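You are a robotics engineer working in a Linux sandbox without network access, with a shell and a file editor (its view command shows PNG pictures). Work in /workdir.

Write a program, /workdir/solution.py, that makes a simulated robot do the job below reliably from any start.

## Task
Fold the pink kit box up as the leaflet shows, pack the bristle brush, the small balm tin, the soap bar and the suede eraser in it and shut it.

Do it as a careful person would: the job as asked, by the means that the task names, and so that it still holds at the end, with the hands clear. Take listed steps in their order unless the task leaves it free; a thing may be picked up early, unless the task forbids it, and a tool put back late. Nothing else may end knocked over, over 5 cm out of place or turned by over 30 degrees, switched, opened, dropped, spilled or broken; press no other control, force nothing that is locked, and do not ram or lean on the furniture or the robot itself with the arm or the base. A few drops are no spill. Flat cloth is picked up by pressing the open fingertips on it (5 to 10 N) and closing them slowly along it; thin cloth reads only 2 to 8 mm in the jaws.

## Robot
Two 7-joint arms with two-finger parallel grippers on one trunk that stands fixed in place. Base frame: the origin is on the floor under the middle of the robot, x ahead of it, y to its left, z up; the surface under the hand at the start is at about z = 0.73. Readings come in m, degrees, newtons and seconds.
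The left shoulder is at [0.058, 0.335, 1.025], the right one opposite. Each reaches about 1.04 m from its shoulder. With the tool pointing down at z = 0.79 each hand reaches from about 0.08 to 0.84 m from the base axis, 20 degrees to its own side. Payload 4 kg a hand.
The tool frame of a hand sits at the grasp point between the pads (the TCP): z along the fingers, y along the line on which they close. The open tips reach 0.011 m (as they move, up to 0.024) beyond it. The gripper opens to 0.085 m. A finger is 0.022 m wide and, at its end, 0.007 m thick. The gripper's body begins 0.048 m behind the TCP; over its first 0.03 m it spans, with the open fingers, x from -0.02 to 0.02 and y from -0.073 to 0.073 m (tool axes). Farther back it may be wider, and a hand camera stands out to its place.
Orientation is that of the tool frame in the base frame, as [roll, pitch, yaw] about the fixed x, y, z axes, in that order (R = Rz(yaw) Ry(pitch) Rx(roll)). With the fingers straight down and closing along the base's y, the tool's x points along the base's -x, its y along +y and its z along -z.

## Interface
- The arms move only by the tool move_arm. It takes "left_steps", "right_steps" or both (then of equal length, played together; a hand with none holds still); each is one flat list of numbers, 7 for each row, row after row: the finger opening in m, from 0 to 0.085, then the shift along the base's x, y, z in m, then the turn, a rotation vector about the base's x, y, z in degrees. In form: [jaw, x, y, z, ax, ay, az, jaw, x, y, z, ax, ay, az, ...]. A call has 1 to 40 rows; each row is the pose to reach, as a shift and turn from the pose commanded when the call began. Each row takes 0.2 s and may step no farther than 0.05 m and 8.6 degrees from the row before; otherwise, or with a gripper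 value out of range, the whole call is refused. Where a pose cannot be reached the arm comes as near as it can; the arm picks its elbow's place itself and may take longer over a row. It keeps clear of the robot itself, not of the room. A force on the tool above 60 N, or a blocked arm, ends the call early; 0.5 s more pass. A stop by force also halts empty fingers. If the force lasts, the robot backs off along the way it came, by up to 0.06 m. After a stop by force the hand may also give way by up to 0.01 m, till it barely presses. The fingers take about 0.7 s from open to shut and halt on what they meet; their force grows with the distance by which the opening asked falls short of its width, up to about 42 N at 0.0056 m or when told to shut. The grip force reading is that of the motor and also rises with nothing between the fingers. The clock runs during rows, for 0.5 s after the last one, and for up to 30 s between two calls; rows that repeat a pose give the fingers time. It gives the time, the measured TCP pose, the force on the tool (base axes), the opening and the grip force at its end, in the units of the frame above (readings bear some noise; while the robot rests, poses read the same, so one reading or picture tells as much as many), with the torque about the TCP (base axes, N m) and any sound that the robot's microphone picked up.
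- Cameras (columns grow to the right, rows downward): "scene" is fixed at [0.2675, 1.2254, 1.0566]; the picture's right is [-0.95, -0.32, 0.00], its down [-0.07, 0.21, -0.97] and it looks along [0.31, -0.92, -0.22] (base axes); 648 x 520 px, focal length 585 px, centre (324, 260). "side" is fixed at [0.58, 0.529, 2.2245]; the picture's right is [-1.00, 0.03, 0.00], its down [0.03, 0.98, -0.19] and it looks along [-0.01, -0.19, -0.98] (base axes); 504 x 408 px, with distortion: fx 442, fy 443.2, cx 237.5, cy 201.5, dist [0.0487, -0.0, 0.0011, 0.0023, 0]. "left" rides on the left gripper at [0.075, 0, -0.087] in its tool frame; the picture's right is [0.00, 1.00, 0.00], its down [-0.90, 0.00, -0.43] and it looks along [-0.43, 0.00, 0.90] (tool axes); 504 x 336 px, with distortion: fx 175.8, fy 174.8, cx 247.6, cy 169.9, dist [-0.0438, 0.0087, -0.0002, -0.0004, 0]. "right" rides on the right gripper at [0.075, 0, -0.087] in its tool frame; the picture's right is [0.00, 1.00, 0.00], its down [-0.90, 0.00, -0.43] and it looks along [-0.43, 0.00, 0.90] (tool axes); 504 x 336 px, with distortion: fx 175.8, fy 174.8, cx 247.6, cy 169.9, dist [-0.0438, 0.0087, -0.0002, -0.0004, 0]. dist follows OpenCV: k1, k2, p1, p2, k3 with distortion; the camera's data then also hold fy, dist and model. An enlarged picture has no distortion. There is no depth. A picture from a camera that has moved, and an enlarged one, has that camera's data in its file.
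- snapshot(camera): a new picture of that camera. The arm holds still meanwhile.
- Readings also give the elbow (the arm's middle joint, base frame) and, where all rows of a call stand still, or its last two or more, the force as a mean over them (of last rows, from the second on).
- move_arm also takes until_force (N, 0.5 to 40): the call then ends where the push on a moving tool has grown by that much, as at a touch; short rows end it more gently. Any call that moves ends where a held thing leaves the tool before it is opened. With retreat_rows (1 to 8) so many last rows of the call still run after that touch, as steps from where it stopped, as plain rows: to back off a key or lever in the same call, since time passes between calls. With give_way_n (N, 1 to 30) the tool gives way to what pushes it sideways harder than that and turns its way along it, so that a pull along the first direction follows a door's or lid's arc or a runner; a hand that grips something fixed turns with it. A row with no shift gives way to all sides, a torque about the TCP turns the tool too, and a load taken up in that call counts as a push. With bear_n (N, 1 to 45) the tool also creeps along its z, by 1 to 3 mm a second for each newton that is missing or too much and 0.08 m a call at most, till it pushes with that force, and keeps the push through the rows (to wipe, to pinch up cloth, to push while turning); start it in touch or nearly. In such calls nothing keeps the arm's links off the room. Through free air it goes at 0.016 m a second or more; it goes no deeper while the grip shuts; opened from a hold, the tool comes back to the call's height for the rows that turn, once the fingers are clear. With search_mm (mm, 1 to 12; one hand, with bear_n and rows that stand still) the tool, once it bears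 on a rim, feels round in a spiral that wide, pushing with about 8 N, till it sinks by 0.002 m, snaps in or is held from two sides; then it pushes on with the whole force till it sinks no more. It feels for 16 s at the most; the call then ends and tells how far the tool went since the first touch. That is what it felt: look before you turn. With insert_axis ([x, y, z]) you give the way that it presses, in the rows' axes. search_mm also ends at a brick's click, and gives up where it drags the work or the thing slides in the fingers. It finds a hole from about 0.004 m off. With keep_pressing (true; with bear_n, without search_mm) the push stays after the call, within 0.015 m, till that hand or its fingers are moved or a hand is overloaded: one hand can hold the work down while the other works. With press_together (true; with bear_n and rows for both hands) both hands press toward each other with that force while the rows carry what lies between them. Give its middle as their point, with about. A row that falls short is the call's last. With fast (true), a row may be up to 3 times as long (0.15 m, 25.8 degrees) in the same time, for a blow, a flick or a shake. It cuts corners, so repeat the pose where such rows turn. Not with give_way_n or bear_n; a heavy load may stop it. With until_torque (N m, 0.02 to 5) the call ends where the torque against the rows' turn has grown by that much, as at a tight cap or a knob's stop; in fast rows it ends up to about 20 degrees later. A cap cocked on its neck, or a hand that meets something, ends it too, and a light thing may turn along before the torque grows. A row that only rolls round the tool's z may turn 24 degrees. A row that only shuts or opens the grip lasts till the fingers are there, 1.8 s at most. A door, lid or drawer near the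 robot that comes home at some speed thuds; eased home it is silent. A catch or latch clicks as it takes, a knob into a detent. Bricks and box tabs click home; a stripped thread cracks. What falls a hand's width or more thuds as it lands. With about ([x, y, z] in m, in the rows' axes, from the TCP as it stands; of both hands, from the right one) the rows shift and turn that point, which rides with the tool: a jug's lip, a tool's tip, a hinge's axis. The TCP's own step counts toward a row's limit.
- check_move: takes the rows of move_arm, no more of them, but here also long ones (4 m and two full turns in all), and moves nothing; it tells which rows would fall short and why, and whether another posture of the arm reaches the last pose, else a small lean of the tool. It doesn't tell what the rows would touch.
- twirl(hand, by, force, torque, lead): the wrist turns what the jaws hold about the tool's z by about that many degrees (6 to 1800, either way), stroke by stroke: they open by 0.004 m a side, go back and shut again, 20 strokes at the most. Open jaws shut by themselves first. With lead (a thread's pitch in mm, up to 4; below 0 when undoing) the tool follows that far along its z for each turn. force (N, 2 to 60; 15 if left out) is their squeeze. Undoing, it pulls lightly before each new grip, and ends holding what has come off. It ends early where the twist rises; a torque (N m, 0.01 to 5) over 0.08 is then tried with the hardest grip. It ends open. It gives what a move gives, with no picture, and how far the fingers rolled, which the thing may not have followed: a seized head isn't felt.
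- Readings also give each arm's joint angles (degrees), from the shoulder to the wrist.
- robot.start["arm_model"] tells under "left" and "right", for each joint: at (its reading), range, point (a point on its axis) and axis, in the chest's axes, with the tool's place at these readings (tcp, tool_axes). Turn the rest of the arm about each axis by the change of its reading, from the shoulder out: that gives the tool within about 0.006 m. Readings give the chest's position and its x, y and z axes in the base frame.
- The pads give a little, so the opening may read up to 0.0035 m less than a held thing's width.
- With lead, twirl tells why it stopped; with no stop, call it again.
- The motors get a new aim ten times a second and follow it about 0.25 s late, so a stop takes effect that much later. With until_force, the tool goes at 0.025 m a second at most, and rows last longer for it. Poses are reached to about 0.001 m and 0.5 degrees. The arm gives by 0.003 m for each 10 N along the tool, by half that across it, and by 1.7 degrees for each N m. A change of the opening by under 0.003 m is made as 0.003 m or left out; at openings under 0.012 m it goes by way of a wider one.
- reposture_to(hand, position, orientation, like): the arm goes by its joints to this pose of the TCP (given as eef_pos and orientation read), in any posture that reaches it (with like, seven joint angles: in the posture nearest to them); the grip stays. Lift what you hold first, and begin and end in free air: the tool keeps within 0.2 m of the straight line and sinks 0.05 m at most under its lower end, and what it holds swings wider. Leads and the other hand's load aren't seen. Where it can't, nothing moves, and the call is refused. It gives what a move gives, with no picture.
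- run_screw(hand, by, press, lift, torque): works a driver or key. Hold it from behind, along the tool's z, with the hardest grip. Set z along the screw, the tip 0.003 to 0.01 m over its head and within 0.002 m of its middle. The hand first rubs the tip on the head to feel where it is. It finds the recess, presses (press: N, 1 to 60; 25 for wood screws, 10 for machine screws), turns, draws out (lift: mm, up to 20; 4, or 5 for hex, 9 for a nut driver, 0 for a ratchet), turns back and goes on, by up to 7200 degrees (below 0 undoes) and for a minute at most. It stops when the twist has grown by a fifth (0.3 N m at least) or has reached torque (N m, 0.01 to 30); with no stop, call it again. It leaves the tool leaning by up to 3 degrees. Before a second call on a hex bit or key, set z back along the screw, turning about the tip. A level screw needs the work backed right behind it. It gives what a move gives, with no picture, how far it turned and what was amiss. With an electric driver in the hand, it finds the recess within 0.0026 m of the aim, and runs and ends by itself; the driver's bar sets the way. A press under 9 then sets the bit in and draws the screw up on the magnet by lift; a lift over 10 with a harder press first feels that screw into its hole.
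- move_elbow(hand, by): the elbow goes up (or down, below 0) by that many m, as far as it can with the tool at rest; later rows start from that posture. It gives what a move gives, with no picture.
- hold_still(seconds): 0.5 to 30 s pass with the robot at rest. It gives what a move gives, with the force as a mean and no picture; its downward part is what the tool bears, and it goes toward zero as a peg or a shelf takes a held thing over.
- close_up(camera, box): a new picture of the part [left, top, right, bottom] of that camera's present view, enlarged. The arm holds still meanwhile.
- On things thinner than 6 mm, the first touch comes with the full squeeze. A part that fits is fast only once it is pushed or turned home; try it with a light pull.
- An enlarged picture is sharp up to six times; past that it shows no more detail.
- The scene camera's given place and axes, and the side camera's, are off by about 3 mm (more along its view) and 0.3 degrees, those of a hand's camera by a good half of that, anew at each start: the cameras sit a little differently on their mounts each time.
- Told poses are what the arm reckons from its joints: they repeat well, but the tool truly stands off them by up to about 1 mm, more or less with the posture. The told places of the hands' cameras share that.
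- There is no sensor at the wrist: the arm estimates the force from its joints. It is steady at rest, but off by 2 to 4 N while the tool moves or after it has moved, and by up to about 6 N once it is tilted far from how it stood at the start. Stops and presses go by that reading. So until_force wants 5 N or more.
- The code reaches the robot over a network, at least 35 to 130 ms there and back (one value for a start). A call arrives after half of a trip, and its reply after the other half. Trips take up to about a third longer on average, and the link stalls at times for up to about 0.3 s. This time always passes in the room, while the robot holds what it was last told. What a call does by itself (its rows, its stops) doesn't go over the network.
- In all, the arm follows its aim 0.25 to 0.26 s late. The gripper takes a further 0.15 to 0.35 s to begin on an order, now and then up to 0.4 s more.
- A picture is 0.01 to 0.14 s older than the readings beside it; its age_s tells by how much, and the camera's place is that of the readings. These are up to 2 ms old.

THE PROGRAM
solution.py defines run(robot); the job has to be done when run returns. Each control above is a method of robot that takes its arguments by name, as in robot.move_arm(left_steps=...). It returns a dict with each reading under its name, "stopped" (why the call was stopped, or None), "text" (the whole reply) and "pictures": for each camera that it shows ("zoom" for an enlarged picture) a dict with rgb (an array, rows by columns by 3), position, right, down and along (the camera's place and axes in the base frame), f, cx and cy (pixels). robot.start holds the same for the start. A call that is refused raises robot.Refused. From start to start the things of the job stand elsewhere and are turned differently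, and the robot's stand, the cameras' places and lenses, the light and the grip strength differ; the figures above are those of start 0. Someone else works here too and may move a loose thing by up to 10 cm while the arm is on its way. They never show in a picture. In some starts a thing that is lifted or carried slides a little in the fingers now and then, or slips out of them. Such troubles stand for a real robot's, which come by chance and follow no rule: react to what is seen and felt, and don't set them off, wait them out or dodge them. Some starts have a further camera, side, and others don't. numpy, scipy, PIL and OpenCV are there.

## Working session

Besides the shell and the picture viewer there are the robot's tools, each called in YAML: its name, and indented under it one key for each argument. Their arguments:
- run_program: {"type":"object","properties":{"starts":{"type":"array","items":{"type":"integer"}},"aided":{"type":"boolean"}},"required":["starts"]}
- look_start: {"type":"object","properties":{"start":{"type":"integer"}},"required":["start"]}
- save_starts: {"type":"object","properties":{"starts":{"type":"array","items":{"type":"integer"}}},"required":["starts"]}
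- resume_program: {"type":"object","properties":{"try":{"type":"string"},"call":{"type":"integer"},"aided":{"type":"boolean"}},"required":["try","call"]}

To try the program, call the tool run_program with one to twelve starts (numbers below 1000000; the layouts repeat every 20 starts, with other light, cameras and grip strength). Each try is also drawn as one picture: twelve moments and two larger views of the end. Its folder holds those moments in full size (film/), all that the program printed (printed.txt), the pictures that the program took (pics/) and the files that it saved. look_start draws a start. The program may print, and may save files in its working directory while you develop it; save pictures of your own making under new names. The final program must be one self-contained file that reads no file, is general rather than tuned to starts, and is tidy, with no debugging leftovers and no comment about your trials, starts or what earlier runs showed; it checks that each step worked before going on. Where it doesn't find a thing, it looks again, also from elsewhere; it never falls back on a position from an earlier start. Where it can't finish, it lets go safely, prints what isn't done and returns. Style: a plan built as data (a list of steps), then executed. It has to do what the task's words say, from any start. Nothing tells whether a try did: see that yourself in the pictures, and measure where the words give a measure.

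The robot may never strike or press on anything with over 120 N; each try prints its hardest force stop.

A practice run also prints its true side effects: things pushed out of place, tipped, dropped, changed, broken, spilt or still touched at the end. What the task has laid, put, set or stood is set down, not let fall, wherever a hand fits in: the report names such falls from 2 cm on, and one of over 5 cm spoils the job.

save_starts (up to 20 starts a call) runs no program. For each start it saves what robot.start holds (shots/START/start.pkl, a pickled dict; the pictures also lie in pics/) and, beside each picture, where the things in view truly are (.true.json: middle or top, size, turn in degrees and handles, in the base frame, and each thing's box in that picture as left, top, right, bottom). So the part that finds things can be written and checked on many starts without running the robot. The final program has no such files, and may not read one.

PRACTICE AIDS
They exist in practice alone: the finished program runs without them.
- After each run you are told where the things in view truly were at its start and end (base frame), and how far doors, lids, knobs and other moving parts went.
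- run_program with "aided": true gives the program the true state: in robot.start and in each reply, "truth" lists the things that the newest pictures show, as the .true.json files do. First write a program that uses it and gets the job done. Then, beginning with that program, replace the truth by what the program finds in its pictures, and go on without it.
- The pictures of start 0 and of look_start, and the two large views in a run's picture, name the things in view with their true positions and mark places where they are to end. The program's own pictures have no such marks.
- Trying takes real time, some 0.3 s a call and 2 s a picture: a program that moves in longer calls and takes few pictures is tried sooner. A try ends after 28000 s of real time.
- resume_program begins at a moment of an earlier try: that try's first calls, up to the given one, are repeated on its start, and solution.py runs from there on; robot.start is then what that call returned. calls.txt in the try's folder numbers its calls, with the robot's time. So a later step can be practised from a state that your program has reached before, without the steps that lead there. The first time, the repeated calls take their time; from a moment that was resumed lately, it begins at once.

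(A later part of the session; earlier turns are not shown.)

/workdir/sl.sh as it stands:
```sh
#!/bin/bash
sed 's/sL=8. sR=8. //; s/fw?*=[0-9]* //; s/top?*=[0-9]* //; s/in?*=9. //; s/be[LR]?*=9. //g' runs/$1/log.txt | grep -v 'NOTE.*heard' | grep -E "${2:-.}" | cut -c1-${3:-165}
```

run_program:
  starts: [141,142,143,144,145,146,147,148,149,150]
  aided: true

```text
start 141: the program ran to its end; ended at 591 s after 320 calls; force stops 0; side effects: none; picture: runs/081_start141/film.png
truly, at the start (base frame, m): pink kit box middle [0.435, 0.155, 0.731], turned -90.0 degrees; bristle brush middle [0.505, -0.16, 0.749], turned -90.0 degrees; pink kit box inside top [0.437, 0.155, 0.733], turned -90.0 degrees; small balm tin middle [0.43, -0.095, 0.748], turned -90.0 degrees; soap bar middle [0.425, -0.188, 0.748], turned -86.0 degrees; suede eraser middle [0.352, -0.13, 0.747], turned -95.0 degrees; goods board middle [0.43, -0.14, 0.734], turned -90.0 degrees; pink kit box left back ear middle [0.536, 0.271, 0.731], turned to 0.0 degrees (shut 90.0, open 0.0); pink kit box left side middle [0.435, 0.271, 0.731], turned to 0.0 degrees (shut 90.0, open 0.0); pink kit box back wall middle [0.537, 0.155, 0.731], turned to -0.0 degrees (shut 90.0, open 0.0); pink kit box left lid wing middle [0.636, 0.261, 0.731], turned to 0.0 degrees (shut 90.0, open 0.0); pink kit box left front ear middle [0.333, 0.271, 0.731], turned to -0.0 degrees (shut 90.0, open 0.0); pink kit box lid middle [0.633, 0.155, 0.731], turned to 0.0 degrees (shut 90.0, open 0.0); pink kit box front wall middle [0.334, 0.155, 0.731], turned to -0.0 degrees (shut 90.0, open 0.0); pink kit box wall top middle [0.306, 0.155, 0.731], turned to -0.0 degrees (shut 90.0, open 0.0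); pink kit box right back ear middle [0.536, 0.039, 0.731], turned to 0.0 degrees (shut 90.0, open 0.0)
truly, at the end (base frame, m): pink kit box middle [0.439, 0.153, 0.731], turned -91.0 degrees; bristle brush middle [0.471, 0.188, 0.743], turned -91.0 degrees; pink kit box inside top [0.441, 0.153, 0.733], turned -91.0 degrees; small balm tin middle [0.416, 0.191, 0.742], turned -96.0 degrees; soap bar middle [0.418, 0.113, 0.742], turned -90.0 degrees; suede eraser middle [0.47, 0.107, 0.741], turned -90.0 degrees; pink kit box left lid wing middle [0.443, 0.241, 0.758], turned to 87.8 degrees (shut 90.0, open 0.0); pink kit box left back ear middle [0.513, 0.217, 0.756], turned to 89.7 degrees (shut 90.0, open 0.0); pink kit box right lid wing middle [0.441, 0.066, 0.758], turned to 87.8 degrees (shut 90.0, open 0.0); pink kit box right back ear middle [0.512, 0.088, 0.756], turned to 89.7 degrees (shut 90.0, open 0.0); pink kit box left side middle [0.44, 0.245, 0.756], turned to 89.5 degrees (shut 90.0, open 0.0); pink kit box lid middle [0.444, 0.153, 0.777], turned to 92.4 degrees (shut 90.0, open 0.0); pink kit box right side middle [0.438, 0.062, 0.756], turned to 89.5 degrees (shut 90.0, open 0.0); pink kit box back wall middle [0.516, 0.153, 0.756], turned to 90.2 degrees (shut 90.0, open 0.0); pink kit box wall top middle [0.366, 0.154, 0.781], turned to 85.8 degrees (shut 90.0, open 0.0); pink kit box left front ear middle [0.366, 0.217, 0.756], turned to 89.6 degrees (shut 90.0, open 0.0)
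truly, parts that move: pink kit box left back ear turns from 90 (shut) to 0 (open) degrees: 0 at the start, -3.2 to 172 on the way, 89.7 at the end; pink kit box left side turns from 90 (shut) to 0 (open) degrees: 0 at the start, 0 to 136.4 on the way, 89.5 at the end; pink kit box back wall turns from 90 (shut) to 0 (open) degrees: -0 at the start, -2 to 90.7 on the way, 90.2 at the end; pink kit box left lid wing turns from 90 (shut) to 0 (open) degrees: 0 at the start, 0 to 95.2 on the way, 87.8 at the end; pink kit box left front ear turns from 90 (shut) to 0 (open) degrees: -0 at the start, -3.2 to 172 on the way, 89.6 at the end; pink kit box lid turns from 90 (shut) to 0 (open) degrees: 0 at the start, 0 to 92.4 on the way, 92.4 at the end; pink kit box front wall turns from 90 (shut) to 0 (open) degrees: -0 at the start, -0.1 to 90.7 on the way, 89.4 at the end; pink kit box wall top turns from 90 (shut) to 0 (open) degrees: -0 at the start, -0 to 87.3 on the way, 85.8 at the end
The box is folded, packed and shut.

start 142: the program ran to its end; ended at 635 s after 328 calls; force stops 0; side effects: none; picture: runs/081_start142/film.png
truly, at the start (base frame, m): pink kit box middle [0.504, 0.211, 0.731], turned -94.0 degrees; bristle brush middle [0.555, -0.11, 0.749], turned -90.0 degrees; pink kit box inside top [0.506, 0.211, 0.733], turned -94.0 degrees; small balm tin middle [0.48, -0.045, 0.748], turned -90.0 degrees; soap bar middle [0.475, -0.138, 0.748], turned -86.0 degrees; suede eraser middle [0.402, -0.08, 0.747], turned -95.0 degrees; pink kit box front wall middle [0.403, 0.218, 0.731], turned to -0.0 degrees (shut 90.0, open 0.0); pink kit box back wall middle [0.605, 0.203, 0.731], turned to -0.0 degrees (shut 90.0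, open 0.0); pink kit box right side middle [0.495, 0.095, 0.731], turned to 0.0 degrees (shut 90.0, open 0.0); pink kit box left side middle [0.512, 0.327, 0.731], turned to 0.0 degrees (shut 90.0, open 0.0); pink kit box wall top middle [0.375, 0.22, 0.731], turned to -0.0 degrees (shut 90.0, open 0.0); pink kit box right back ear middle [0.596, 0.088, 0.731], turned to 0.0 degrees (shut 90.0, open 0.0); pink kit box right front ear middle [0.393, 0.103, 0.731], turned to -0.0 degrees (shut 90.0, open 0.0); pink kit box inner wall middle [0.348, 0.222, 0.731], turned to 0.0 degrees (shut 90.0, open 0.0); pink kit box left back ear middle [0.613, 0.319, 0.731], turned to 0.0 degrees (shut 90.0, open 0.0); pink kit box left front ear middle [0.41, 0.334, 0.731], turned to -0.0 degrees (shut 90.0, open 0.0)
truly, at the end (base frame, m): pink kit box middle [0.44, 0.218, 0.731], turned -94.0 degrees; bristle brush middle [0.472, 0.251, 0.743], turned -93.0 degrees; pink kit box inside top [0.442, 0.218, 0.733], turned -94.0 degrees; small balm tin middle [0.417, 0.257, 0.742], turned -91.0 degrees; soap bar middle [0.417, 0.179, 0.742], turned -93.0 degrees; suede eraser middle [0.469, 0.171, 0.741], turned -93.0 degrees; pink kit box left lid wing middle [0.448, 0.305, 0.758], turned to 87.8 degrees (shut 90.0, open 0.0); pink kit box right lid wing middle [0.437, 0.13, 0.758], turned to 87.8 degrees (shut 90.0, open 0.0); pink kit box right back ear middle [0.509, 0.149, 0.756], turned to 89.8 degrees (shut 90.0, open 0.0); pink kit box left back ear middle [0.517, 0.277, 0.756], turned to 89.8 degrees (shut 90.0, open 0.0); pink kit box left side middle [0.446, 0.309, 0.756], turned to 89.5 degrees (shut 90.0, open 0.0); pink kit box right side middle [0.434, 0.126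, 0.756], turned to 89.5 degrees (shut 90.0, open 0.0); pink kit box lid middle [0.445, 0.217, 0.777], turned to 92.3 degrees (shut 90.0, open 0.0); pink kit box back wall middle [0.516, 0.213, 0.756], turned to 90.3 degrees (shut 90.0, open 0.0); pink kit box wall top middle [0.367, 0.222, 0.781], turned to 85.9 degrees (shut 90.0, open 0.0); pink kit box left front ear middle [0.371, 0.285, 0.756], turned to 89.6 degrees (shut 90.0, open 0.0)
truly, parts that move: pink kit box front wall turns from 90 (shut) to 0 (open) degrees: -0 at the start, -0.1 to 90.7 on the way, 89.4 at the end; pink kit box back wall turns from 90 (shut) to 0 (open) degrees: -0 at the start, -3.3 to 90.6 on the way, 90.3 at the end; pink kit box right side turns from 90 (shut) to 0 (open) degrees: 0 at the start, 0 to 137.5 on the way, 89.5 at the end; pink kit box left side turns from 90 (shut) to 0 (open) degrees: 0 at the start, 0 to 136.7 on the way, 89.5 at the end; pink kit box wall top turns from 90 (shut) to 0 (open) degrees: -0 at the start, -0 to 89.1 on the way, 85.9 at the end; pink kit box right back ear turns from 90 (shut) to 0 (open) degrees: 0 at the start, -5.2 to 172 on the way, 89.8 at the end; pink kit box right front ear turns from 90 (shut) to 0 (open) degrees: -0 at the start, -5.2 to 172 on the way, 89.6 at the end; pink kit box inner wall turns from 90 (shut) to 0 (open) degrees: 0 at the start, 0 to 138.9 on the way, 93.2 at the end
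The box is folded, packed and shut.

start 143: the program ran to its end; ended at 637 s after 341 calls; force stops 0; side effects: none; picture: runs/081_start143/film.png
truly, at the start (base frame, m): pink kit box middle [0.502, 0.123, 0.731], turned -90.0 degrees; bristle brush middle [0.555, -0.21, 0.749], turned -90.0 degrees; pink kit box inside top [0.503, 0.123, 0.733], turned -90.0 degrees; small balm tin middle [0.48, -0.145, 0.748], turned -90.0 degrees; soap bar middle [0.475, -0.238, 0.748], turned -86.0 degrees; suede eraser middle [0.402, -0.18, 0.747], turned -95.0 degrees; goods board middle [0.48, -0.19, 0.734], turned -90.0 degrees; pink kit box front wall middle [0.4, 0.123, 0.731], turned to -0.0 degrees (shut 90.0, open 0.0); pink kit box wall top middle [0.373, 0.123, 0.731], turned to -0.0 degrees (shut 90.0, open 0.0); pink kit box right side middle [0.502, 0.007, 0.731], turned to 0.0 degrees (shut 90.0, open 0.0); pink kit box right front ear middle [0.4, 0.007, 0.731], turned to -0.0 degrees (shut 90.0, open 0.0); pink kit box inner wall middle [0.345, 0.122, 0.731], turned to 0.0 degrees (shut 90.0, open 0.0); pink kit box back wall middle [0.603, 0.123, 0.731], turned to -0.0 degrees (shut 90.0, open 0.0); pink kit box left side middle [0.501, 0.239, 0.731], turned to 0.0 degrees (shut 90.0, open 0.0); pink kit box left front ear middle [0.399, 0.239, 0.731], turned to -0.0 degrees (shut 90.0, open 0.0); pink kit box right back ear middle [0.603, 0.007, 0.731], turned to 0.0 degrees (shut 90.0, open 0.0)
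truly, at the end (base frame, m): pink kit box middle [0.438, 0.122, 0.731], turned -91.0 degrees; bristle brush middle [0.469, 0.155, 0.743], turned -91.0 degrees; pink kit box inside top [0.439, 0.122, 0.733], turned -91.0 degrees; small balm tin middle [0.414, 0.159, 0.742], turned -91.0 degrees; soap bar middle [0.417, 0.083, 0.742], turned -91.0 degrees; suede eraser middle [0.469, 0.074, 0.741], turned -91.0 degrees; pink kit box left lid wing middle [0.442, 0.21, 0.758], turned to 87.8 degrees (shut 90.0, open 0.0); pink kit box right lid wing middle [0.439, 0.034, 0.758], turned to 87.8 degrees (shut 90.0, open 0.0); pink kit box left back ear middle [0.512, 0.185, 0.756], turned to 89.8 degrees (shut 90.0, open 0.0); pink kit box right back ear middle [0.51, 0.057, 0.756], turned to 89.8 degrees (shut 90.0, open 0.0); pink kit box left side middle [0.439, 0.214, 0.756], turned to 89.5 degrees (shut 90.0, open 0.0); pink kit box right side middle [0.436, 0.03, 0.756], turned to 89.5 degrees (shut 90.0, open 0.0); pink kit box lid middle [0.442, 0.122, 0.777], turned to 92.3 degrees (shut 90.0, open 0.0); pink kit box back wall middle [0.514, 0.121, 0.756], turned to 90.3 degrees (shut 90.0, open 0.0); pink kit box wall top middle [0.364, 0.123, 0.781], turned to 86.8 degrees (shut 90.0, open 0.0); pink kit box left front ear middle [0.365, 0.185, 0.756], turned to 89.6 degrees (shut 90.0, open 0.0)
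truly, parts that move: pink kit box front wall turns from 90 (shut) to 0 (open) degrees: -0 at the start, -0.1 to 90.7 on the way, 89.4 at the end; pink kit box wall top turns from 90 (shut) to 0 (open) degrees: -0 at the start, -0 to 88.2 on the way, 86.8 at the end; pink kit box right side turns from 90 (shut) to 0 (open) degrees: 0 at the start, 0 to 136.5 on the way, 89.5 at the end; pink kit box right front ear turns from 90 (shut) to 0 (open) degrees: -0 at the start, -3.3 to 171.7 on the way, 89.6 at the end; pink kit box inner wall turns from 90 (shut) to 0 (open) degrees: 0 at the start, 0 to 137.6 on the way, 92.4 at the end; pink kit box back wall turns from 90 (shut) to 0 (open) degrees: -0 at the start, -2.3 to 90.6 on the way, 90.3 at the end; pink kit box left side turns from 90 (shut) to 0 (open) degrees: 0 at the start, 0 to 136.4 on the way, 89.5 at the end; pink kit box left front ear turns from 90 (shut) to 0 (open) degrees: -0 at the start, -3.4 to 171.7 on the way, 89.6 at the end
pack the suede eraser: the suede eraser is not in the fingers
The box is folded, packed and shut.

start 144: the program ran to its end; ended at 617 s after 328 calls; force stops 0; side effects: none; picture: runs/081_start144/film.png
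truly, at the start (base frame, m): pink kit box middle [0.464, 0.169, 0.731], turned -89.0 degrees; bristle brush middle [0.505, -0.16, 0.749], turned -90.0 degrees; pink kit box inside top [0.465, 0.169, 0.733], turned -89.0 degrees; small balm tin middle [0.43, -0.095, 0.748], turned -90.0 degrees; soap bar middle [0.425, -0.188, 0.748], turned -86.0 degrees; suede eraser middle [0.352, -0.13, 0.747], turned -95.0 degrees; goods board middle [0.43, -0.14, 0.734], turned -90.0 degrees; pink kit box back wall middle [0.565, 0.17, 0.731], turned to -0.0 degrees (shut 90.0, open 0.0); pink kit box left side middle [0.463, 0.285, 0.731], turned to 0.0 degrees (shut 90.0, open 0.0); pink kit box left back ear middle [0.563, 0.286, 0.731], turned to 0.0 degrees (shut 90.0, open 0.0); pink kit box front wall middle [0.362, 0.168, 0.731], turned to -0.0 degrees (shut 90.0, open 0.0); pink kit box right side middle [0.465, 0.053, 0.731], turned to 0.0 degrees (shut 90.0, open 0.0); pink kit box lid middle [0.661, 0.171, 0.731], turned to 0.0 degrees (shut 90.0, open 0.0); pink kit box right back ear middle [0.565, 0.054, 0.731], turned to 0.0 degrees (shut 90.0, open 0.0); pink kit box left front ear middle [0.36, 0.284, 0.731], turned to -0.0 degrees (shut 90.0, open 0.0); pink kit box wall top middle [0.334, 0.168, 0.731], turned to -0.0 degrees (shut 90.0, open 0.0)
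truly, at the end (base frame, m): pink kit box middle [0.442, 0.173, 0.731], turned -89.0 degrees; bristle brush middle [0.473, 0.207, 0.743], turned -89.0 degrees; pink kit box inside top [0.444, 0.173, 0.733], turned -89.0 degrees; small balm tin middle [0.418, 0.209, 0.742], turned -92.0 degrees; soap bar middle [0.422, 0.133, 0.742], turned -89.0 degrees; suede eraser middle [0.475, 0.127, 0.741], turned -88.0 degrees; pink kit box right lid wing middle [0.446, 0.085, 0.758], turned to 87.8 degrees (shut 90.0, open 0.0); pink kit box left lid wing middle [0.443, 0.261, 0.758], turned to 87.8 degrees (shut 90.0, open 0.0); pink kit box right back ear middle [0.516, 0.11, 0.756], turned to 89.8 degrees (shut 90.0, open 0.0); pink kit box left back ear middle [0.513, 0.238, 0.756], turned to 91.8 degrees (shut 90.0, open 0.0); pink kit box right side middle [0.444, 0.081, 0.756], turned to 89.5 degrees (shut 90.0, open 0.0); pink kit box left side middle [0.44, 0.265, 0.756], turned to 89.6 degrees (shut 90.0, open 0.0); pink kit box lid middle [0.447, 0.173, 0.777], turned to 92.3 degrees (shut 90.0, open 0.0); pink kit box back wall middle [0.518, 0.174, 0.756], turned to 90.3 degrees (shut 90.0, open 0.0); pink kit box wall top middle [0.368, 0.172, 0.781], turned to 86.0 degrees (shut 90.0, open 0.0); pink kit box right front ear middle [0.37, 0.109, 0.756], turned to 89.6 degrees (shut 90.0, open 0.0)
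truly, parts that move: pink kit box back wall turns from 90 (shut) to 0 (open) degrees: -0 at the start, -3.6 to 90.6 on the way, 90.3 at the end; pink kit box left side turns from 90 (shut) to 0 (open) degrees: 0 at the start, 0 to 137.4 on the way, 89.6 at the end; pink kit box left back ear turns from 90 (shut) to 0 (open) degrees: 0 at the start, -5 to 172 on the way, 91.8 at the end; pink kit box front wall turns from 90 (shut) to 0 (open) degrees: -0 at the start, -0.1 to 90.7 on the way, 89.4 at the end; pink kit box right side turns from 90 (shut) to 0 (open) degrees: 0 at the start, 0 to 136.3 on the way, 89.5 at the end; pink kit box lid turns from 90 (shut) to 0 (open) degrees: 0 at the start, 0 to 92.3 on the way, 92.3 at the end; pink kit box right back ear turns from 90 (shut) to 0 (open) degrees: 0 at the start, -3.2 to 172 on the way, 89.8 at the end; pink kit box left front ear turns from 90 (shut) to 0 (open) degrees: -0 at the start, -5 to 171.9 on the way, 89.6 at the end
The box is folded, packed and shut.

start 145: the program ran to its end; ended at 610 s after 322 calls; force stops 0; side effects: none; picture: runs/081_start145/film.png
truly, at the start (base frame, m): pink kit box middle [0.464, 0.113, 0.731], turned -89.0 degrees; bristle brush middle [0.505, -0.21, 0.749], turned -90.0 degrees; pink kit box inside top [0.466, 0.113, 0.733], turned -89.0 degrees; small balm tin middle [0.43, -0.145, 0.748], turned -90.0 degrees; soap bar middle [0.425, -0.238, 0.748], turned -86.0 degrees; suede eraser middle [0.352, -0.18, 0.747], turned -95.0 degrees; pink kit box left back ear middle [0.563, 0.23, 0.731], turned to 0.0 degrees (shut 90.0, open 0.0); pink kit box left side middle [0.462, 0.229, 0.731], turned to 0.0 degrees (shut 90.0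, open 0.0); pink kit box back wall middle [0.565, 0.114, 0.731], turned to -0.0 degrees (shut 90.0, open 0.0); pink kit box left lid wing middle [0.663, 0.222, 0.731], turned to 0.0 degrees (shut 90.0, open 0.0); pink kit box lid middle [0.661, 0.116, 0.731], turned to 0.0 degrees (shut 90.0, open 0.0); pink kit box left front ear middle [0.36, 0.227, 0.731], turned to -0.0 degrees (shut 90.0, open 0.0); pink kit box front wall middle [0.363, 0.111, 0.731], turned to -0.0 degrees (shut 90.0, open 0.0); goods board middle [0.43, -0.19, 0.734], turned -90.0 degrees; pink kit box right back ear middle [0.567, -0.002, 0.731], turned to 0.0 degrees (shut 90.0, open 0.0); pink kit box right side middle [0.466, -0.004, 0.731], turned to 0.0 degrees (shut 90.0, open 0.0)
truly, at the end (base frame, m): pink kit box middle [0.437, 0.109, 0.731], turned -90.0 degrees; bristle brush middle [0.469, 0.143, 0.743], turned -91.0 degrees; pink kit box inside top [0.439, 0.109, 0.733], turned -90.0 degrees; small balm tin middle [0.412, 0.147, 0.742], turned -91.0 degrees; soap bar middle [0.415, 0.069, 0.742], turned -90.0 degrees; suede eraser middle [0.468, 0.064, 0.741], turned -90.0 degrees; pink kit box left lid wing middle [0.44, 0.197, 0.758], turned to 87.8 degrees (shut 90.0, open 0.0); pink kit box right lid wing middle [0.44, 0.021, 0.758], turned to 87.8 degrees (shut 90.0, open 0.0); pink kit box left back ear middle [0.509, 0.173, 0.756], turned to 91.9 degrees (shut 90.0, open 0.0); pink kit box right back ear middle [0.51, 0.045, 0.756], turned to 89.7 degrees (shut 90.0, open 0.0); pink kit box left side middle [0.437, 0.201, 0.756], turned to 89.6 degrees (shut 90.0, open 0.0); pink kit box right side middle [0.437, 0.017, 0.756], turned to 89.5 degrees (shut 90.0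, open 0.0); pink kit box lid middle [0.442, 0.109, 0.777], turned to 92.5 degrees (shut 90.0, open 0.0); pink kit box back wall middle [0.514, 0.109, 0.756], turned to 90.1 degrees (shut 90.0, open 0.0); pink kit box wall top middle [0.364, 0.109, 0.781], turned to 85.6 degrees (shut 90.0, open 0.0); pink kit box left front ear middle [0.364, 0.171, 0.756], turned to 89.6 degrees (shut 90.0, open 0.0)
truly, parts that move: pink kit box left back ear turns from 90 (shut) to 0 (open) degrees: 0 at the start, -4.4 to 172 on the way, 91.9 at the end; pink kit box left side turns from 90 (shut) to 0 (open) degrees: 0 at the start, 0 to 137.1 on the way, 89.6 at the end; pink kit box back wall turns from 90 (shut) to 0 (open) degrees: -0 at the start, -3 to 90.6 on the way, 90.1 at the end; pink kit box left lid wing turns from 90 (shut) to 0 (open) degrees: 0 at the start, 0 to 94.7 on the way, 87.8 at the end; pink kit box lid turns from 90 (shut) to 0 (open) degrees: 0 at the start, 0 to 92.5 on the way, 92.5 at the end; pink kit box left front ear turns from 90 (shut) to 0 (open) degrees: -0 at the start, -4.4 to 172 on the way, 89.6 at the end; pink kit box front wall turns from 90 (shut) to 0 (open) degrees: -0 at the start, -0.1 to 90.7 on the way, 89.4 at the end; pink kit box right back ear turns from 90 (shut) to 0 (open) degrees: 0 at the start, -4.7 to 172 on the way, 89.7 at the end
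The box is folded, packed and shut.

start 146: the program ran to its end; ended at 621 s after 330 calls; force stops 0; side effects: none; picture: runs/081_start146/film.png
truly, at the start (base frame, m): pink kit box middle [0.485, 0.055, 0.731], turned -90.0 degrees; bristle brush middle [0.555, -0.26, 0.749], turned -90.0 degrees; pink kit box inside top [0.487, 0.055, 0.733], turned -90.0 degrees; small balm tin middle [0.48, -0.195, 0.748], turned -90.0 degrees; soap bar middle [0.475, -0.288, 0.748], turned -86.0 degrees; suede eraser middle [0.402, -0.23, 0.747], turned -95.0 degrees; pink kit box left side middle [0.485, 0.171, 0.731], turned to 0.0 degrees (shut 90.0, open 0.0); pink kit box left back ear middle [0.586, 0.171, 0.731], turned to 0.0 degrees (shut 90.0, open 0.0); pink kit box back wall middle [0.587, 0.055, 0.731], turned to -0.0 degrees (shut 90.0, open 0.0); pink kit box left front ear middle [0.383, 0.171, 0.731], turned to -0.0 degrees (shut 90.0, open 0.0); pink kit box front wall middle [0.384, 0.055, 0.731], turned to -0.0 degrees (shut 90.0, open 0.0); pink kit box left lid wing middle [0.686, 0.161, 0.731], turned to 0.0 degrees (shut 90.0, open 0.0); pink kit box lid middle [0.683, 0.055, 0.731], turned to 0.0 degrees (shut 90.0, open 0.0); pink kit box wall top middle [0.356, 0.055, 0.731], turned to -0.0 degrees (shut 90.0, open 0.0); pink kit box right side middle [0.485, -0.061, 0.731], turned to 0.0 degrees (shut 90.0, open 0.0); pink kit box right back ear middle [0.586, -0.061, 0.731], turned to 0.0 degrees (shut 90.0, open 0.0)
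truly, at the end (base frame, m): pink kit box middle [0.438, 0.051, 0.731], turned -89.0 degrees; bristle brush middle [0.468, 0.085, 0.743], turned -89.0 degrees; pink kit box inside top [0.44, 0.051, 0.733], turned -89.0 degrees; small balm tin middle [0.413, 0.087, 0.742], turned -90.0 degrees; soap bar middle [0.419, 0.009, 0.742], turned -89.0 degrees; suede eraser middle [0.472, 0.007, 0.741], turned -88.0 degrees; pink kit box left lid wing middle [0.439, 0.139, 0.758], turned to 87.8 degrees (shut 90.0, open 0.0); pink kit box left back ear middle [0.51, 0.117, 0.756], turned to 89.7 degrees (shut 90.0, open 0.0); pink kit box right lid wing middle [0.443, -0.036, 0.758], turned to 87.8 degrees (shut 90.0, open 0.0); pink kit box right back ear middle [0.513, -0.011, 0.756], turned to 89.7 degrees (shut 90.0, open 0.0); pink kit box left side middle [0.436, 0.143, 0.756], turned to 89.5 degrees (shut 90.0, open 0.0); pink kit box right side middle [0.44, -0.04, 0.756], turned to 89.5 degrees (shut 90.0, open 0.0); pink kit box lid middle [0.443, 0.051, 0.777], turned to 92.4 degrees (shut 90.0, open 0.0); pink kit box back wall middle [0.515, 0.053, 0.756], turned to 90.2 degrees (shut 90.0, open 0.0); pink kit box wall top middle [0.365, 0.05, 0.781], turned to 86.0 degrees (shut 90.0, open 0.0); pink kit box left front ear middle [0.363, 0.112, 0.756], turned to 89.6 degrees (shut 90.0, open 0.0)
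truly, parts that move: pink kit box left side turns from 90 (shut) to 0 (open) degrees: 0 at the start, 0 to 137.1 on the way, 89.5 at the end; pink kit box left back ear turns from 90 (shut) to 0 (open) degrees: 0 at the start, -4.5 to 172 on the way, 89.7 at the end; pink kit box back wall turns from 90 (shut) to 0 (open) degrees: -0 at the start, -2.1 to 90.6 on the way, 90.2 at the end; pink kit box left front ear turns from 90 (shut) to 0 (open) degrees: -0 at the start, -4.5 to 171.7 on the way, 89.6 at the end; pink kit box front wall turns from 90 (shut) to 0 (open) degrees: -0 at the start, -0.1 to 90.7 on the way, 89.4 at the end; pink kit box left lid wing turns from 90 (shut) to 0 (open) degrees: 0 at the start, 0 to 94.4 on the way, 87.8 at the end; pink kit box lid turns from 90 (shut) to 0 (open) degrees: 0 at the start, 0 to 92.4 on the way, 92.4 at the end; pink kit box wall top turns from 90 (shut) to 0 (open) degrees: -0 at the start, -0 to 87.5 on the way, 86 at the end
The box is folded, packed and shut.

start 147: the program ran to its end; ended at 613 s after 335 calls; force stops 0; side effects: none; picture: runs/081_start147/film.png
truly, at the start (base frame, m): pink kit box middle [0.567, 0.167, 0.731], turned -91.0 degrees; bristle brush middle [0.605, -0.16, 0.749], turned -90.0 degrees; pink kit box inside top [0.569, 0.167, 0.733], turned -91.0 degrees; small balm tin middle [0.53, -0.095, 0.748], turned -90.0 degrees; soap bar middle [0.525, -0.188, 0.748], turned -86.0 degrees; suede eraser middle [0.452, -0.13, 0.747], turned -95.0 degrees; pink kit box front wall middle [0.466, 0.169, 0.731], turned to -0.0 degrees (shut 90.0, open 0.0); pink kit box left front ear middle [0.466, 0.285, 0.731], turned to -0.0 degrees (shut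 90.0, open 0.0); pink kit box wall top middle [0.438, 0.169, 0.731], turned to -0.0 degrees (shut 90.0, open 0.0); pink kit box left side middle [0.569, 0.284, 0.731], turned to 0.0 degrees (shut 90.0, open 0.0); pink kit box inner wall middle [0.411, 0.169, 0.731], turned to 0.0 degrees (shut 90.0, open 0.0); pink kit box right front ear middle [0.463, 0.053, 0.731], turned to -0.0 degrees (shut 90.0, open 0.0); pink kit box back wall middle [0.669, 0.166, 0.731], turned to -0.0 degrees (shut 90.0, open 0.0); pink kit box right side middle [0.566, 0.051, 0.731], turned to 0.0 degrees (shut 90.0, open 0.0); pink kit box left back ear middle [0.67, 0.282, 0.731], turned to 0.0 degrees (shut 90.0, open 0.0); goods board middle [0.53, -0.14, 0.734], turned -90.0 degrees
truly, at the end (base frame, m): pink kit box middle [0.435, 0.168, 0.731], turned -89.0 degrees; bristle brush middle [0.466, 0.202, 0.743], turned -89.0 degrees; pink kit box inside top [0.437, 0.168, 0.733], turned -89.0 degrees; small balm tin middle [0.411, 0.205, 0.742], turned -91.0 degrees; soap bar middle [0.415, 0.128, 0.742], turned -89.0 degrees; suede eraser middle [0.467, 0.122, 0.741], turned -89.0 degrees; pink kit box right lid wing middle [0.439, 0.081, 0.758], turned to 87.8 degrees (shut 90.0, open 0.0); pink kit box left lid wing middle [0.437, 0.256, 0.758], turned to 87.8 degrees (shut 90.0, open 0.0); pink kit box left back ear middle [0.508, 0.233, 0.756], turned to 89.8 degrees (shut 90.0, open 0.0); pink kit box right back ear middle [0.509, 0.105, 0.756], turned to 89.8 degrees (shut 90.0, open 0.0); pink kit box right side middle [0.436, 0.077, 0.756], turned to 89.5 degrees (shut 90.0, open 0.0); pink kit box left side middle [0.434, 0.26, 0.756], turned to 89.5 degrees (shut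 90.0, open 0.0); pink kit box lid middle [0.44, 0.168, 0.777], turned to 92.3 degrees (shut 90.0, open 0.0); pink kit box back wall middle [0.511, 0.169, 0.756], turned to 90.3 degrees (shut 90.0, open 0.0); pink kit box wall top middle [0.361, 0.168, 0.781], turned to 86.9 degrees (shut 90.0, open 0.0); pink kit box right front ear middle [0.362, 0.105, 0.756], turned to 89.6 degrees (shut 90.0, open 0.0)
truly, parts that move: pink kit box front wall turns from 90 (shut) to 0 (open) degrees: -0 at the start, -0.1 to 90.7 on the way, 89.4 at the end; pink kit box left front ear turns from 90 (shut) to 0 (open) degrees: -0 at the start, -3.1 to 171.6 on the way, 89.6 at the end; pink kit box wall top turns from 90 (shut) to 0 (open) degrees: -0 at the start, -0 to 88.2 on the way, 86.9 at the end; pink kit box left side turns from 90 (shut) to 0 (open) degrees: 0 at the start, 0 to 136.3 on the way, 89.5 at the end; pink kit box inner wall turns from 90 (shut) to 0 (open) degrees: 0 at the start, 0 to 138.9 on the way, 92.3 at the end; pink kit box right front ear turns from 90 (shut) to 0 (open) degrees: -0 at the start, -4.4 to 172 on the way, 89.6 at the end; pink kit box back wall turns from 90 (shut) to 0 (open) degrees: -0 at the start, -3.1 to 90.5 on the way, 90.3 at the end; pink kit box right side turns from 90 (shut) to 0 (open) degrees: 0 at the start, 0 to 137.1 on the way, 89.5 at the end
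The box is folded, packed and shut.

start 148: the program ran to its end; ended at 624 s after 336 calls; force stops 0; side effects: none; picture: runs/081_start148/film.png
truly, at the start (base frame, m): pink kit box middle [0.504, 0.112, 0.731], turned -87.0 degrees; bristle brush middle [0.555, -0.21, 0.749], turned -90.0 degrees; pink kit box inside top [0.505, 0.113, 0.733], turned -87.0 degrees; small balm tin middle [0.48, -0.145, 0.748], turned -90.0 degrees; soap bar middle [0.475, -0.238, 0.748], turned -86.0 degrees; suede eraser middle [0.402, -0.18, 0.747], turned -95.0 degrees; goods board middle [0.48, -0.19, 0.734], turned -90.0 degrees; pink kit box back wall middle [0.605, 0.117, 0.731], turned to -0.0 degrees (shut 90.0, open 0.0); pink kit box right side middle [0.509, -0.004, 0.731], turned to 0.0 degrees (shut 90.0, open 0.0); pink kit box left side middle [0.498, 0.228, 0.731], turned to 0.0 degrees (shut 90.0, open 0.0); pink kit box front wall middle [0.402, 0.108, 0.731], turned to -0.0 degrees (shut 90.0, open 0.0); pink kit box right back ear middle [0.61, 0.001, 0.731], turned to 0.0 degrees (shut 90.0, open 0.0); pink kit box left back ear middle [0.599, 0.233, 0.731], turned to 0.0 degrees (shut 90.0, open 0.0); pink kit box wall top middle [0.375, 0.106, 0.731], turned to -0.0 degrees (shut 90.0, open 0.0); pink kit box lid middle [0.701, 0.122, 0.731], turned to 0.0 degrees (shut 90.0, open 0.0); pink kit box right front ear middle [0.407, -0.008, 0.731], turned to -0.0 degrees (shut 90.0, open 0.0)
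truly, at the end (base frame, m): pink kit box middle [0.436, 0.11, 0.731], turned -88.0 degrees; bristle brush middle [0.466, 0.143, 0.743], turned -88.0 degrees; pink kit box inside top [0.437, 0.11, 0.733], turned -88.0 degrees; small balm tin middle [0.412, 0.146, 0.742], turned -91.0 degrees; soap bar middle [0.417, 0.07, 0.742], turned -88.0 degrees; suede eraser middle [0.47, 0.065, 0.741], turned -88.0 degrees; pink kit box left lid wing middle [0.435, 0.197, 0.758], turned to 87.8 degrees (shut 90.0, open 0.0); pink kit box left back ear middle [0.507, 0.176, 0.756], turned to 89.6 degrees (shut 90.0, open 0.0); pink kit box right lid wing middle [0.441, 0.022, 0.758], turned to 87.8 degrees (shut 90.0, open 0.0); pink kit box right back ear middle [0.511, 0.048, 0.756], turned to 89.6 degrees (shut 90.0, open 0.0); pink kit box left side middle [0.432, 0.201, 0.756], turned to 89.5 degrees (shut 90.0, open 0.0); pink kit box lid middle [0.441, 0.11, 0.777], turned to 92.6 degrees (shut 90.0, open 0.0); pink kit box right side middle [0.439, 0.018, 0.756], turned to 89.5 degrees (shut 90.0, open 0.0); pink kit box back wall middle [0.512, 0.112, 0.756], turned to 90.0 degrees (shut 90.0, open 0.0); pink kit box wall top middle [0.362, 0.107, 0.781], turned to 85.7 degrees (shut 90.0, open 0.0); pink kit box left front ear middle [0.36, 0.169, 0.756], turned to 89.6 degrees (shut 90.0, open 0.0)
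truly, parts that move: pink kit box back wall turns from 90 (shut) to 0 (open) degrees: -0 at the start, -1.7 to 90.6 on the way, 90 at the end; pink kit box right side turns from 90 (shut) to 0 (open) degrees: 0 at the start, 0 to 136.9 on the way, 89.5 at the end; pink kit box left side turns from 90 (shut) to 0 (open) degrees: 0 at the start, 0 to 137.3 on the way, 89.5 at the end; pink kit box front wall turns from 90 (shut) to 0 (open) degrees: -0 at the start, -0.1 to 90.6 on the way, 89.4 at the end; pink kit box right back ear turns from 90 (shut) to 0 (open) degrees: 0 at the start, -4.2 to 172 on the way, 89.6 at the end; pink kit box left back ear turns from 90 (shut) to 0 (open) degrees: 0 at the start, -4.7 to 172 on the way, 89.6 at the end; pink kit box wall top turns from 90 (shut) to 0 (open) degrees: -0 at the start, -0 to 87 on the way, 85.7 at the end; pink kit box lid turns from 90 (shut) to 0 (open) degrees: 0 at the start, 0 to 92.6 on the way, 92.6 at the end
pack the small balm tin: the small balm tin is not in the fingers
The box is folded, packed and shut.

start 149: the program ran to its end; ended at 673 s after 347 calls; force stops 0; side effects: none; picture: runs/081_start149/film.png
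truly, at the start (base frame, m): pink kit box middle [0.562, 0.262, 0.731], turned -92.0 degrees; bristle brush middle [0.605, -0.06, 0.749], turned -90.0 degrees; pink kit box inside top [0.563, 0.262, 0.733], turned -92.0 degrees; small balm tin middle [0.53, 0.005, 0.748], turned -90.0 degrees; soap bar middle [0.525, -0.088, 0.748], turned -86.0 degrees; suede eraser middle [0.452, -0.03, 0.747], turned -95.0 degrees; goods board middle [0.53, -0.04, 0.734], turned -90.0 degrees; pink kit box left side middle [0.565, 0.378, 0.731], turned to 0.0 degrees (shut 90.0, open 0.0); pink kit box left front ear middle [0.463, 0.382, 0.731], turned to -0.0 degrees (shut 90.0, open 0.0); pink kit box front wall middle [0.46, 0.266, 0.731], turned to -0.0 degrees (shut 90.0, open 0.0); pink kit box left back ear middle [0.666, 0.375, 0.731], turned to 0.0 degrees (shut 90.0, open 0.0); pink kit box wall top middle [0.432, 0.267, 0.731], turned to -0.0 degrees (shut 90.0, open 0.0); pink kit box inner wall middle [0.405, 0.267, 0.731], turned to 0.0 degrees (shut 90.0, open 0.0); pink kit box back wall middle [0.663, 0.259, 0.731], turned to -0.0 degrees (shut 90.0, open 0.0); pink kit box right side middle [0.558, 0.146, 0.731], turned to 0.0 degrees (shut 90.0, open 0.0); pink kit box right front ear middle [0.455, 0.15, 0.731], turned to -0.0 degrees (shut 90.0, open 0.0)
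truly, at the end (base frame, m): pink kit box middle [0.434, 0.269, 0.731], turned -91.0 degrees; bristle brush middle [0.465, 0.304, 0.743], turned -91.0 degrees; pink kit box inside top [0.436, 0.269, 0.733], turned -91.0 degrees; small balm tin middle [0.409, 0.308, 0.742], turned -91.0 degrees; soap bar middle [0.412, 0.228, 0.742], turned -90.0 degrees; suede eraser middle [0.465, 0.223, 0.741], turned -91.0 degrees; pink kit box right lid wing middle [0.436, 0.182, 0.758], turned to 87.8 degrees (shut 90.0, open 0.0); pink kit box right back ear middle [0.506, 0.204, 0.756], turned to 89.6 degrees (shut 90.0, open 0.0); pink kit box left lid wing middle [0.438, 0.357, 0.758], turned to 87.8 degrees (shut 90.0, open 0.0); pink kit box left back ear middle [0.508, 0.332, 0.756], turned to 89.6 degrees (shut 90.0, open 0.0); pink kit box right side middle [0.433, 0.178, 0.756], turned to 89.5 degrees (shut 90.0, open 0.0); pink kit box lid middle [0.439, 0.269, 0.777], turned to 92.9 degrees (shut 90.0, open 0.0); pink kit box left side middle [0.436, 0.361, 0.756], turned to 89.5 degrees (shut 90.0, open 0.0); pink kit box back wall middle [0.511, 0.268, 0.756], turned to 89.7 degrees (shut 90.0, open 0.0); pink kit box wall top middle [0.361, 0.27, 0.781], turned to 86.8 degrees (shut 90.0, open 0.0); pink kit box right front ear middle [0.36, 0.208, 0.756], turned to 89.6 degrees (shut 90.0, open 0.0)
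truly, parts that move: pink kit box left side turns from 90 (shut) to 0 (open) degrees: 0 at the start, 0 to 136.1 on the way, 89.5 at the end; pink kit box left front ear turns from 90 (shut) to 0 (open) degrees: -0 at the start, -2.8 to 172 on the way, 89.6 at the end; pink kit box front wall turns from 90 (shut) to 0 (open) degrees: -0 at the start, -0.1 to 90.7 on the way, 89.4 at the end; pink kit box left back ear turns from 90 (shut) to 0 (open) degrees: 0 at the start, -2.7 to 172 on the way, 89.6 at the end; pink kit box wall top turns from 90 (shut) to 0 (open) degrees: -0 at the start, -0 to 88.7 on the way, 86.8 at the end; pink kit box inner wall turns from 90 (shut) to 0 (open) degrees: 0 at the start, 0 to 137.8 on the way, 92.4 at the end; pink kit box back wall turns from 90 (shut) to 0 (open) degrees: -0 at the start, -3 to 90.5 on the way, 89.7 at the end; pink kit box right side turns from 90 (shut) to 0 (open) degrees: 0 at the start, 0 to 136.6 on the way, 89.5 at the end
pack the small balm tin: the small balm tin is not in the fingers
The box is folded, packed and shut.

start 150: the program ran to its end; ended at 604 s after 325 calls; force stops 0; side effects: none; picture: runs/081_start150/film.png
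truly, at the start (base frame, m): pink kit box middle [0.466, 0.164, 0.731], turned -91.0 degrees; bristle brush middle [0.505, -0.16, 0.749], turned -90.0 degrees; pink kit box inside top [0.467, 0.164, 0.733], turned -91.0 degrees; small balm tin middle [0.43, -0.095, 0.748], turned -90.0 degrees; soap bar middle [0.425, -0.188, 0.748], turned -86.0 degrees; suede eraser middle [0.352, -0.13, 0.747], turned -95.0 degrees; pink kit box back wall middle [0.567, 0.161, 0.731], turned to -0.0 degrees (shut 90.0, open 0.0); pink kit box right back ear middle [0.563, 0.045, 0.731], turned to 0.0 degrees (shut 90.0, open 0.0); pink kit box right side middle [0.463, 0.047, 0.731], turned to 0.0 degrees (shut 90.0, open 0.0); pink kit box lid middle [0.663, 0.159, 0.731], turned to 0.0 degrees (shut 90.0, open 0.0); pink kit box left back ear middle [0.569, 0.277, 0.731], turned to 0.0 degrees (shut 90.0, open 0.0); pink kit box right lid wing middle [0.663, 0.053, 0.731], turned to 0.0 degrees (shut 90.0, open 0.0); pink kit box left side middle [0.468, 0.28, 0.731], turned to 0.0 degrees (shut 90.0, open 0.0); pink kit box front wall middle [0.364, 0.166, 0.731], turned to -0.0 degrees (shut 90.0, open 0.0); pink kit box right front ear middle [0.36, 0.05, 0.731], turned to -0.0 degrees (shut 90.0, open 0.0); pink kit box left lid wing middle [0.669, 0.264, 0.731], turned to 0.0 degrees (shut 90.0, open 0.0)
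truly, at the end (base frame, m): pink kit box middle [0.436, 0.164, 0.731], turned -91.0 degrees; bristle brush middle [0.468, 0.198, 0.743], turned -91.0 degrees; pink kit box inside top [0.438, 0.164, 0.733], turned -91.0 degrees; small balm tin middle [0.413, 0.202, 0.742], turned -91.0 degrees; soap bar middle [0.414, 0.124, 0.742], turned -91.0 degrees; suede eraser middle [0.467, 0.118, 0.741], turned -91.0 degrees; pink kit box left lid wing middle [0.441, 0.252, 0.758], turned to 87.8 degrees (shut 90.0, open 0.0); pink kit box right lid wing middle [0.436, 0.077, 0.758], turned to 87.8 degrees (shut 90.0, open 0.0); pink kit box left back ear middle [0.511, 0.227, 0.756], turned to 90.1 degrees (shut 90.0, open 0.0); pink kit box left side middle [0.438, 0.256, 0.756], turned to 89.5 degrees (shut 90.0, open 0.0); pink kit box right side middle [0.434, 0.073, 0.756], turned to 89.5 degrees (shut 90.0, open 0.0); pink kit box lid middle [0.441, 0.164, 0.777], turned to 92.3 degrees (shut 90.0, open 0.0); pink kit box back wall middle [0.512, 0.162, 0.756], turned to 90.3 degrees (shut 90.0, open 0.0); pink kit box wall top middle [0.363, 0.166, 0.781], turned to 85.4 degrees (shut 90.0, open 0.0); pink kit box left front ear middle [0.364, 0.229, 0.756], turned to 89.6 degrees (shut 90.0, open 0.0); pink kit box inner wall middle [0.366, 0.166, 0.757], turned to 93.7 degrees (shut 90.0, open 0.0)
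truly, parts that move: pink kit box back wall turns from 90 (shut) to 0 (open) degrees: -0 at the start, -2.5 to 90.6 on the way, 90.3 at the end; pink kit box right back ear turns from 90 (shut) to 0 (open) degrees: 0 at the start, -5.8 to 172 on the way, 89.8 at the end; pink kit box right side turns from 90 (shut) to 0 (open) degrees: 0 at the start, 0 to 137.9 on the way, 89.5 at the end; pink kit box lid turns from 90 (shut) to 0 (open) degrees: 0 at the start, 0 to 92.3 on the way, 92.3 at the end; pink kit box left back ear turns from 90 (shut) to 0 (open) degrees: 0 at the start, -4.5 to 172 on the way, 90.1 at the end; pink kit box right lid wing turns from 90 (shut) to 0 (open) degrees: 0 at the start, 0 to 95.3 on the way, 87.8 at the end; pink kit box left side turns from 90 (shut) to 0 (open) degrees: 0 at the start, 0 to 137.1 on the way, 89.5 at the end; pink kit box front wall turns from 90 (shut) to 0 (open) degrees: -0 at the start, -0.1 to 90.7 on the way, 89.4 at the end
The box is folded, packed and shut.
```

```bash
cd /workdir; for s in 141 142 143 144 145 146 147 148 149 150; do echo "== $s"; ./sl.sh 081_start$s 'pinch|arc:|== raise_back|REPOST|RESYNC|STOP|PRINT|NOTE' 190; done
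```

```text
== 141
[153] pinch w=0.0032: lid=35 flap=48 box 441,154,0 |l z128 e1,0,-0 F-1,-2,-1 |r z4 e3,5,19 F-3,-2,28
[155] arc: bw=91 lid?=35 flap=-15 box 441,155,0 tilt 1 |l z214 e2,-1,-2 F5,-5,-12 |r z5 e3,5,20 F-3,-2,29
[161] == raise_back  t=298 [441.2 154.5   0.2] m0.98 bw=32/31 lid=13/14 flap=10/9 err [ 0.5  0.2 -0.1] J l63,109,19 r1,114,35
   STOP 287 row 2 (right hand): the held thing left the tool; the commanded pose is now the measured o
   PRINT The box is folded, packed and shut.
== 142
   STOP 105 row 4 (left hand): the held thing left the tool; the commanded pose is now the measured on
   STOP 111 row 1 (right hand): the held thing left the tool; the commanded pose is now the measured o
[162] pinch w=0.0032: lid=39 flap=48 box 444,220,-4 |l z127 e-1,-0,-0 F2,0,3 |r z4 e6,5,21 F-2,-2,27
[164] arc: bw=91 lid?=39 flap=-14 box 444,220,-3 |l z214 e1,-1,-3 F7,-5,-8 |r z4 e6,6,21 F-2,-1,27
[170] == raise_back  t=329 [443.3 219.1  -3.3] m0.98 bw=29/29 lid=16/16 flap=11/12 err [-0.4 -0.5  0. ] J l63,93,23 r7,119,44
   STOP 294 row 2 (left hand): the held thing left the tool; the commanded pose is now the measured on
   PRINT The box is folded, packed and shut.
== 143
   STOP 109 row 3 (right hand): the held thing left the tool; the commanded pose is now the measured o
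   RESYNC left [-0.3 -0.1 -2. ]
[160] pinch w=0.0032: lid=29 flap=47 box 442,123,0 |l z127 e-1,0,-1 F-2,-1,1 |r z4 e4,4,18 F-0,0,28
[162] arc: sL?=89 sR=89 bw=91 lid=11 flap=-14 box 443,124,0 tilt 4 |l z217 e2,-1,-0 F4,-5,-12 |r z8 e5,4,22 F-3,-4,34
[168] == raise_back  t=316 [444.  123.4  -0.6] m0.98 bw=36/34 lid=10/12 flap=10/9 err [ 0.   0.1 -0.1] J l64,103,26 r-2,112,35
   PRINT pack the suede eraser: the suede eraser is not in the fingers
   STOP 304 row 1 (left hand): the held thing left the tool; the commanded pose is now the measured on
   STOP 305 row 1 (left hand): the held thing left the tool; the commanded pose is now the measured on
   STOP 306 row 1 (left hand): the held thing left the tool; the commanded pose is now the measured on
   PRINT The box is folded, packed and shut.
== 144
   STOP 105 row 4 (left hand): the held thing left the tool; the commanded pose is now the measured on
   STOP 110 row 3 (right hand): the held thing left the tool; the commanded pose is now the measured o
   RESYNC left [ 0.3 -0.1 -2.4]
[162] pinch w=0.0033: lid=37 flap=47 box 446,174,2 |l z129 e-1,-0,1 F-0,-1,1 |r z4 e4,5,17 F-3,1,25
[164] arc: bw=91 lid?=37 flap=-16 box 446,175,2 tilt 1 |l z216 e0,-2,-1 F4,-6,-9 |r z5 e4,6,18 F-3,1,26
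[170] == raise_back  t=321 [446.2 174.2   1.7] m0.96 bw=32/30 lid=13/15 flap=8/9 err [ 0.2 -0.2 -0.2] J l64,105,22 r4,112,42
   PRINT The box is folded, packed and shut.
== 145
   STOP 103 row 4 (left hand): the held thing left the tool; the commanded pose is now the measured on
[160] pinch w=0.0032: lid=35 flap=48 box 441,111,1 |l z128 e-1,0,-0 F-0,1,1 |r z4 e4,5,20 F-3,1,31
[162] arc: bw=91 lid?=35 flap=-14 box 442,112,1 |l z213 e1,-2,-3 F3,-4,-10 |r z5 e4,6,20 F-2,2,31
[168] == raise_back  t=314 [440.4 110.9   0.7] m0.97 bw=32/31 lid=13/13 flap=10/10 err [-1.3  0.2 -0.2] J l63,108,24 r-3,114,29
   RESYNC right [-1.4  1.5 -0.3]
   STOP 290 row 2 (right hand): the held thing left the tool; the commanded pose is now the measured o
   PRINT The box is folded, packed and shut.
== 146
   STOP 107 row 3 (right hand): the held thing left the tool; the commanded pose is now the measured o
   STOP 108 row 2 (right hand): the held thing left the tool; the commanded pose is now the measured o
[161] pinch w=0.0031: lid=30 flap=48 box 442,52,1 |l z127 e-1,-1,-1 F-2,-1,1 |r z4 e3,3,15 F-0,-0,28
[163] arc: bw=91 lid?=30 flap=-14 box 442,53,2 tilt 1 |l z213 e2,-3,-4 F4,-4,-10 |r z6 e3,3,17 F0,0,30
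   REPOSTURE right [34.0, 24.8, 13.1, 82.7, -21.0, 68.4, -105.0] [-0.6 -0.1  0.4  0.1 -0.2 -0.2]
[171] == raise_back  t=326 [441.7  51.6   1.6] m0.98 bw=33/33 lid=11/11 flap=11/11 err [-0.3 -0.1  0.4] J l61,114,24 r-11,105,58
   RESYNC right [-1.4  1.1 -1.4]
   STOP 296 row 1 (right hand): the held thing left the tool; the commanded pose is now the measured o
   PRINT The box is folded, packed and shut.
== 147
   STOP 112 row 3 (right hand): the held thing left the tool; the commanded pose is now the measured o
   STOP 113 row 1 (right hand): the held thing left the tool; the commanded pose is now the measured o
[168] pinch w=0.0031: in=102 lid=33 flap=50 box 440,171,1 |l z128 e1,0,-0 F-0,0,1 |r z4 e5,5,20 F-2,-0,30
[170] arc: in=102 bw=88 lid?=33 flap=-13 box 440,171,1 |l z218 e1,-3,1 F1,-6,-4 |r z4 e5,5,20 F-2,0,30
[176] == raise_back  t=325 [440.4 170.    0.9] m0.98 bw=30/30 lid=13/13 flap=15/13 err [ 0.4 -0.6  0.3] J l65,102,24 r2,117,32
   RESYNC left [ 1.4 -0.  -1.8]
   STOP 302 row 2 (left hand): the held thing left the tool; the commanded pose is now the measured on
   PRINT The box is folded, packed and shut.
== 148
   STOP 104 row 3 (left hand): the held thing left the tool; the commanded pose is now the measured on
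   STOP 109 row 3 (right hand): the held thing left the tool; the commanded pose is now the measured o
[161] pinch w=0.0031: lid=28 flap=48 box 439,110,4 |l z124 e-2,0,-3 F-2,2,0 |r z4 e5,4,17 F2,2,25
[163] arc: bw=91 lid=12 flap=-14 box 439,111,4 tilt 2 |l z214 e1,-3,-3 F5,-8,-13 |r z6 e5,5,19 F1,2,28
[169] == raise_back  t=314 [440.  110.7   3.2] m0.97 bw=32/31 lid=12/12 flap=12/13 err [ 0.8  0.8 -0.1] J l62,110,26 r-3,109,35
   PRINT pack the small balm tin: the small balm tin is not in the fingers
   STOP 304 row 2 (right hand): the held thing left the tool; the commanded pose is now the measured o
   PRINT The box is folded, packed and shut.
== 149
   STOP 112 row 1 (right hand): the held thing left the tool; the commanded pose is now the measured o
   RESYNC left [ 0.1 -0.8 -2.6]
[166] pinch w=0.0032: lid=27 flap=60 box 437,272,-1 |l z129 e0,-0,2 F1,-1,1 |r z5 e5,5,25 F-2,-4,29
[168] arc: bw=75 lid?=27 flap=15 box 437,273,-1 |l z220 e-1,-4,3 F0,-6,1 |r z5 e6,5,25 F-2,-4,29
[174] == raise_back  t=325 [436.4 271.5  -0.8] m0.98 bw=26/26 lid=11/11 flap=31/31 err [-0.3 -0.2  0.2] J l63,97,14 r21,118,61
   PRINT pack the small balm tin: the small balm tin is not in the fingers
   STOP 313 row 2 (right hand): the held thing left the tool; the commanded pose is now the measured o
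   RESYNC left [ 0.5 -1.9 -0.4]
   PRINT The box is folded, packed and shut.
== 150
   STOP 108 row 3 (right hand): the held thing left the tool; the commanded pose is now the measured o
[161] pinch w=0.0033: lid=34 flap=48 box 442,165,-1 |l z126 e-0,-0,-2 F-0,1,2 |r z4 e4,6,20 F-3,-2,31
[163] arc: bw=91 lid=14 flap=-14 box 442,166,-1 tilt 1 |l z214 e2,-1,-3 F2,-5,-8 |r z5 e4,6,20 F-3,-2,30
[169] == raise_back  t=317 [442.4 165.   -0.4] m0.98 bw=31/31 lid=13/13 flap=11/12 err [ 0.4 -0.3  0.2] J l65,98,27 r1,120,23
   RESYNC left [ 0.8 -0.2 -2. ]
   PRINT The box is folded, packed and shut.
```

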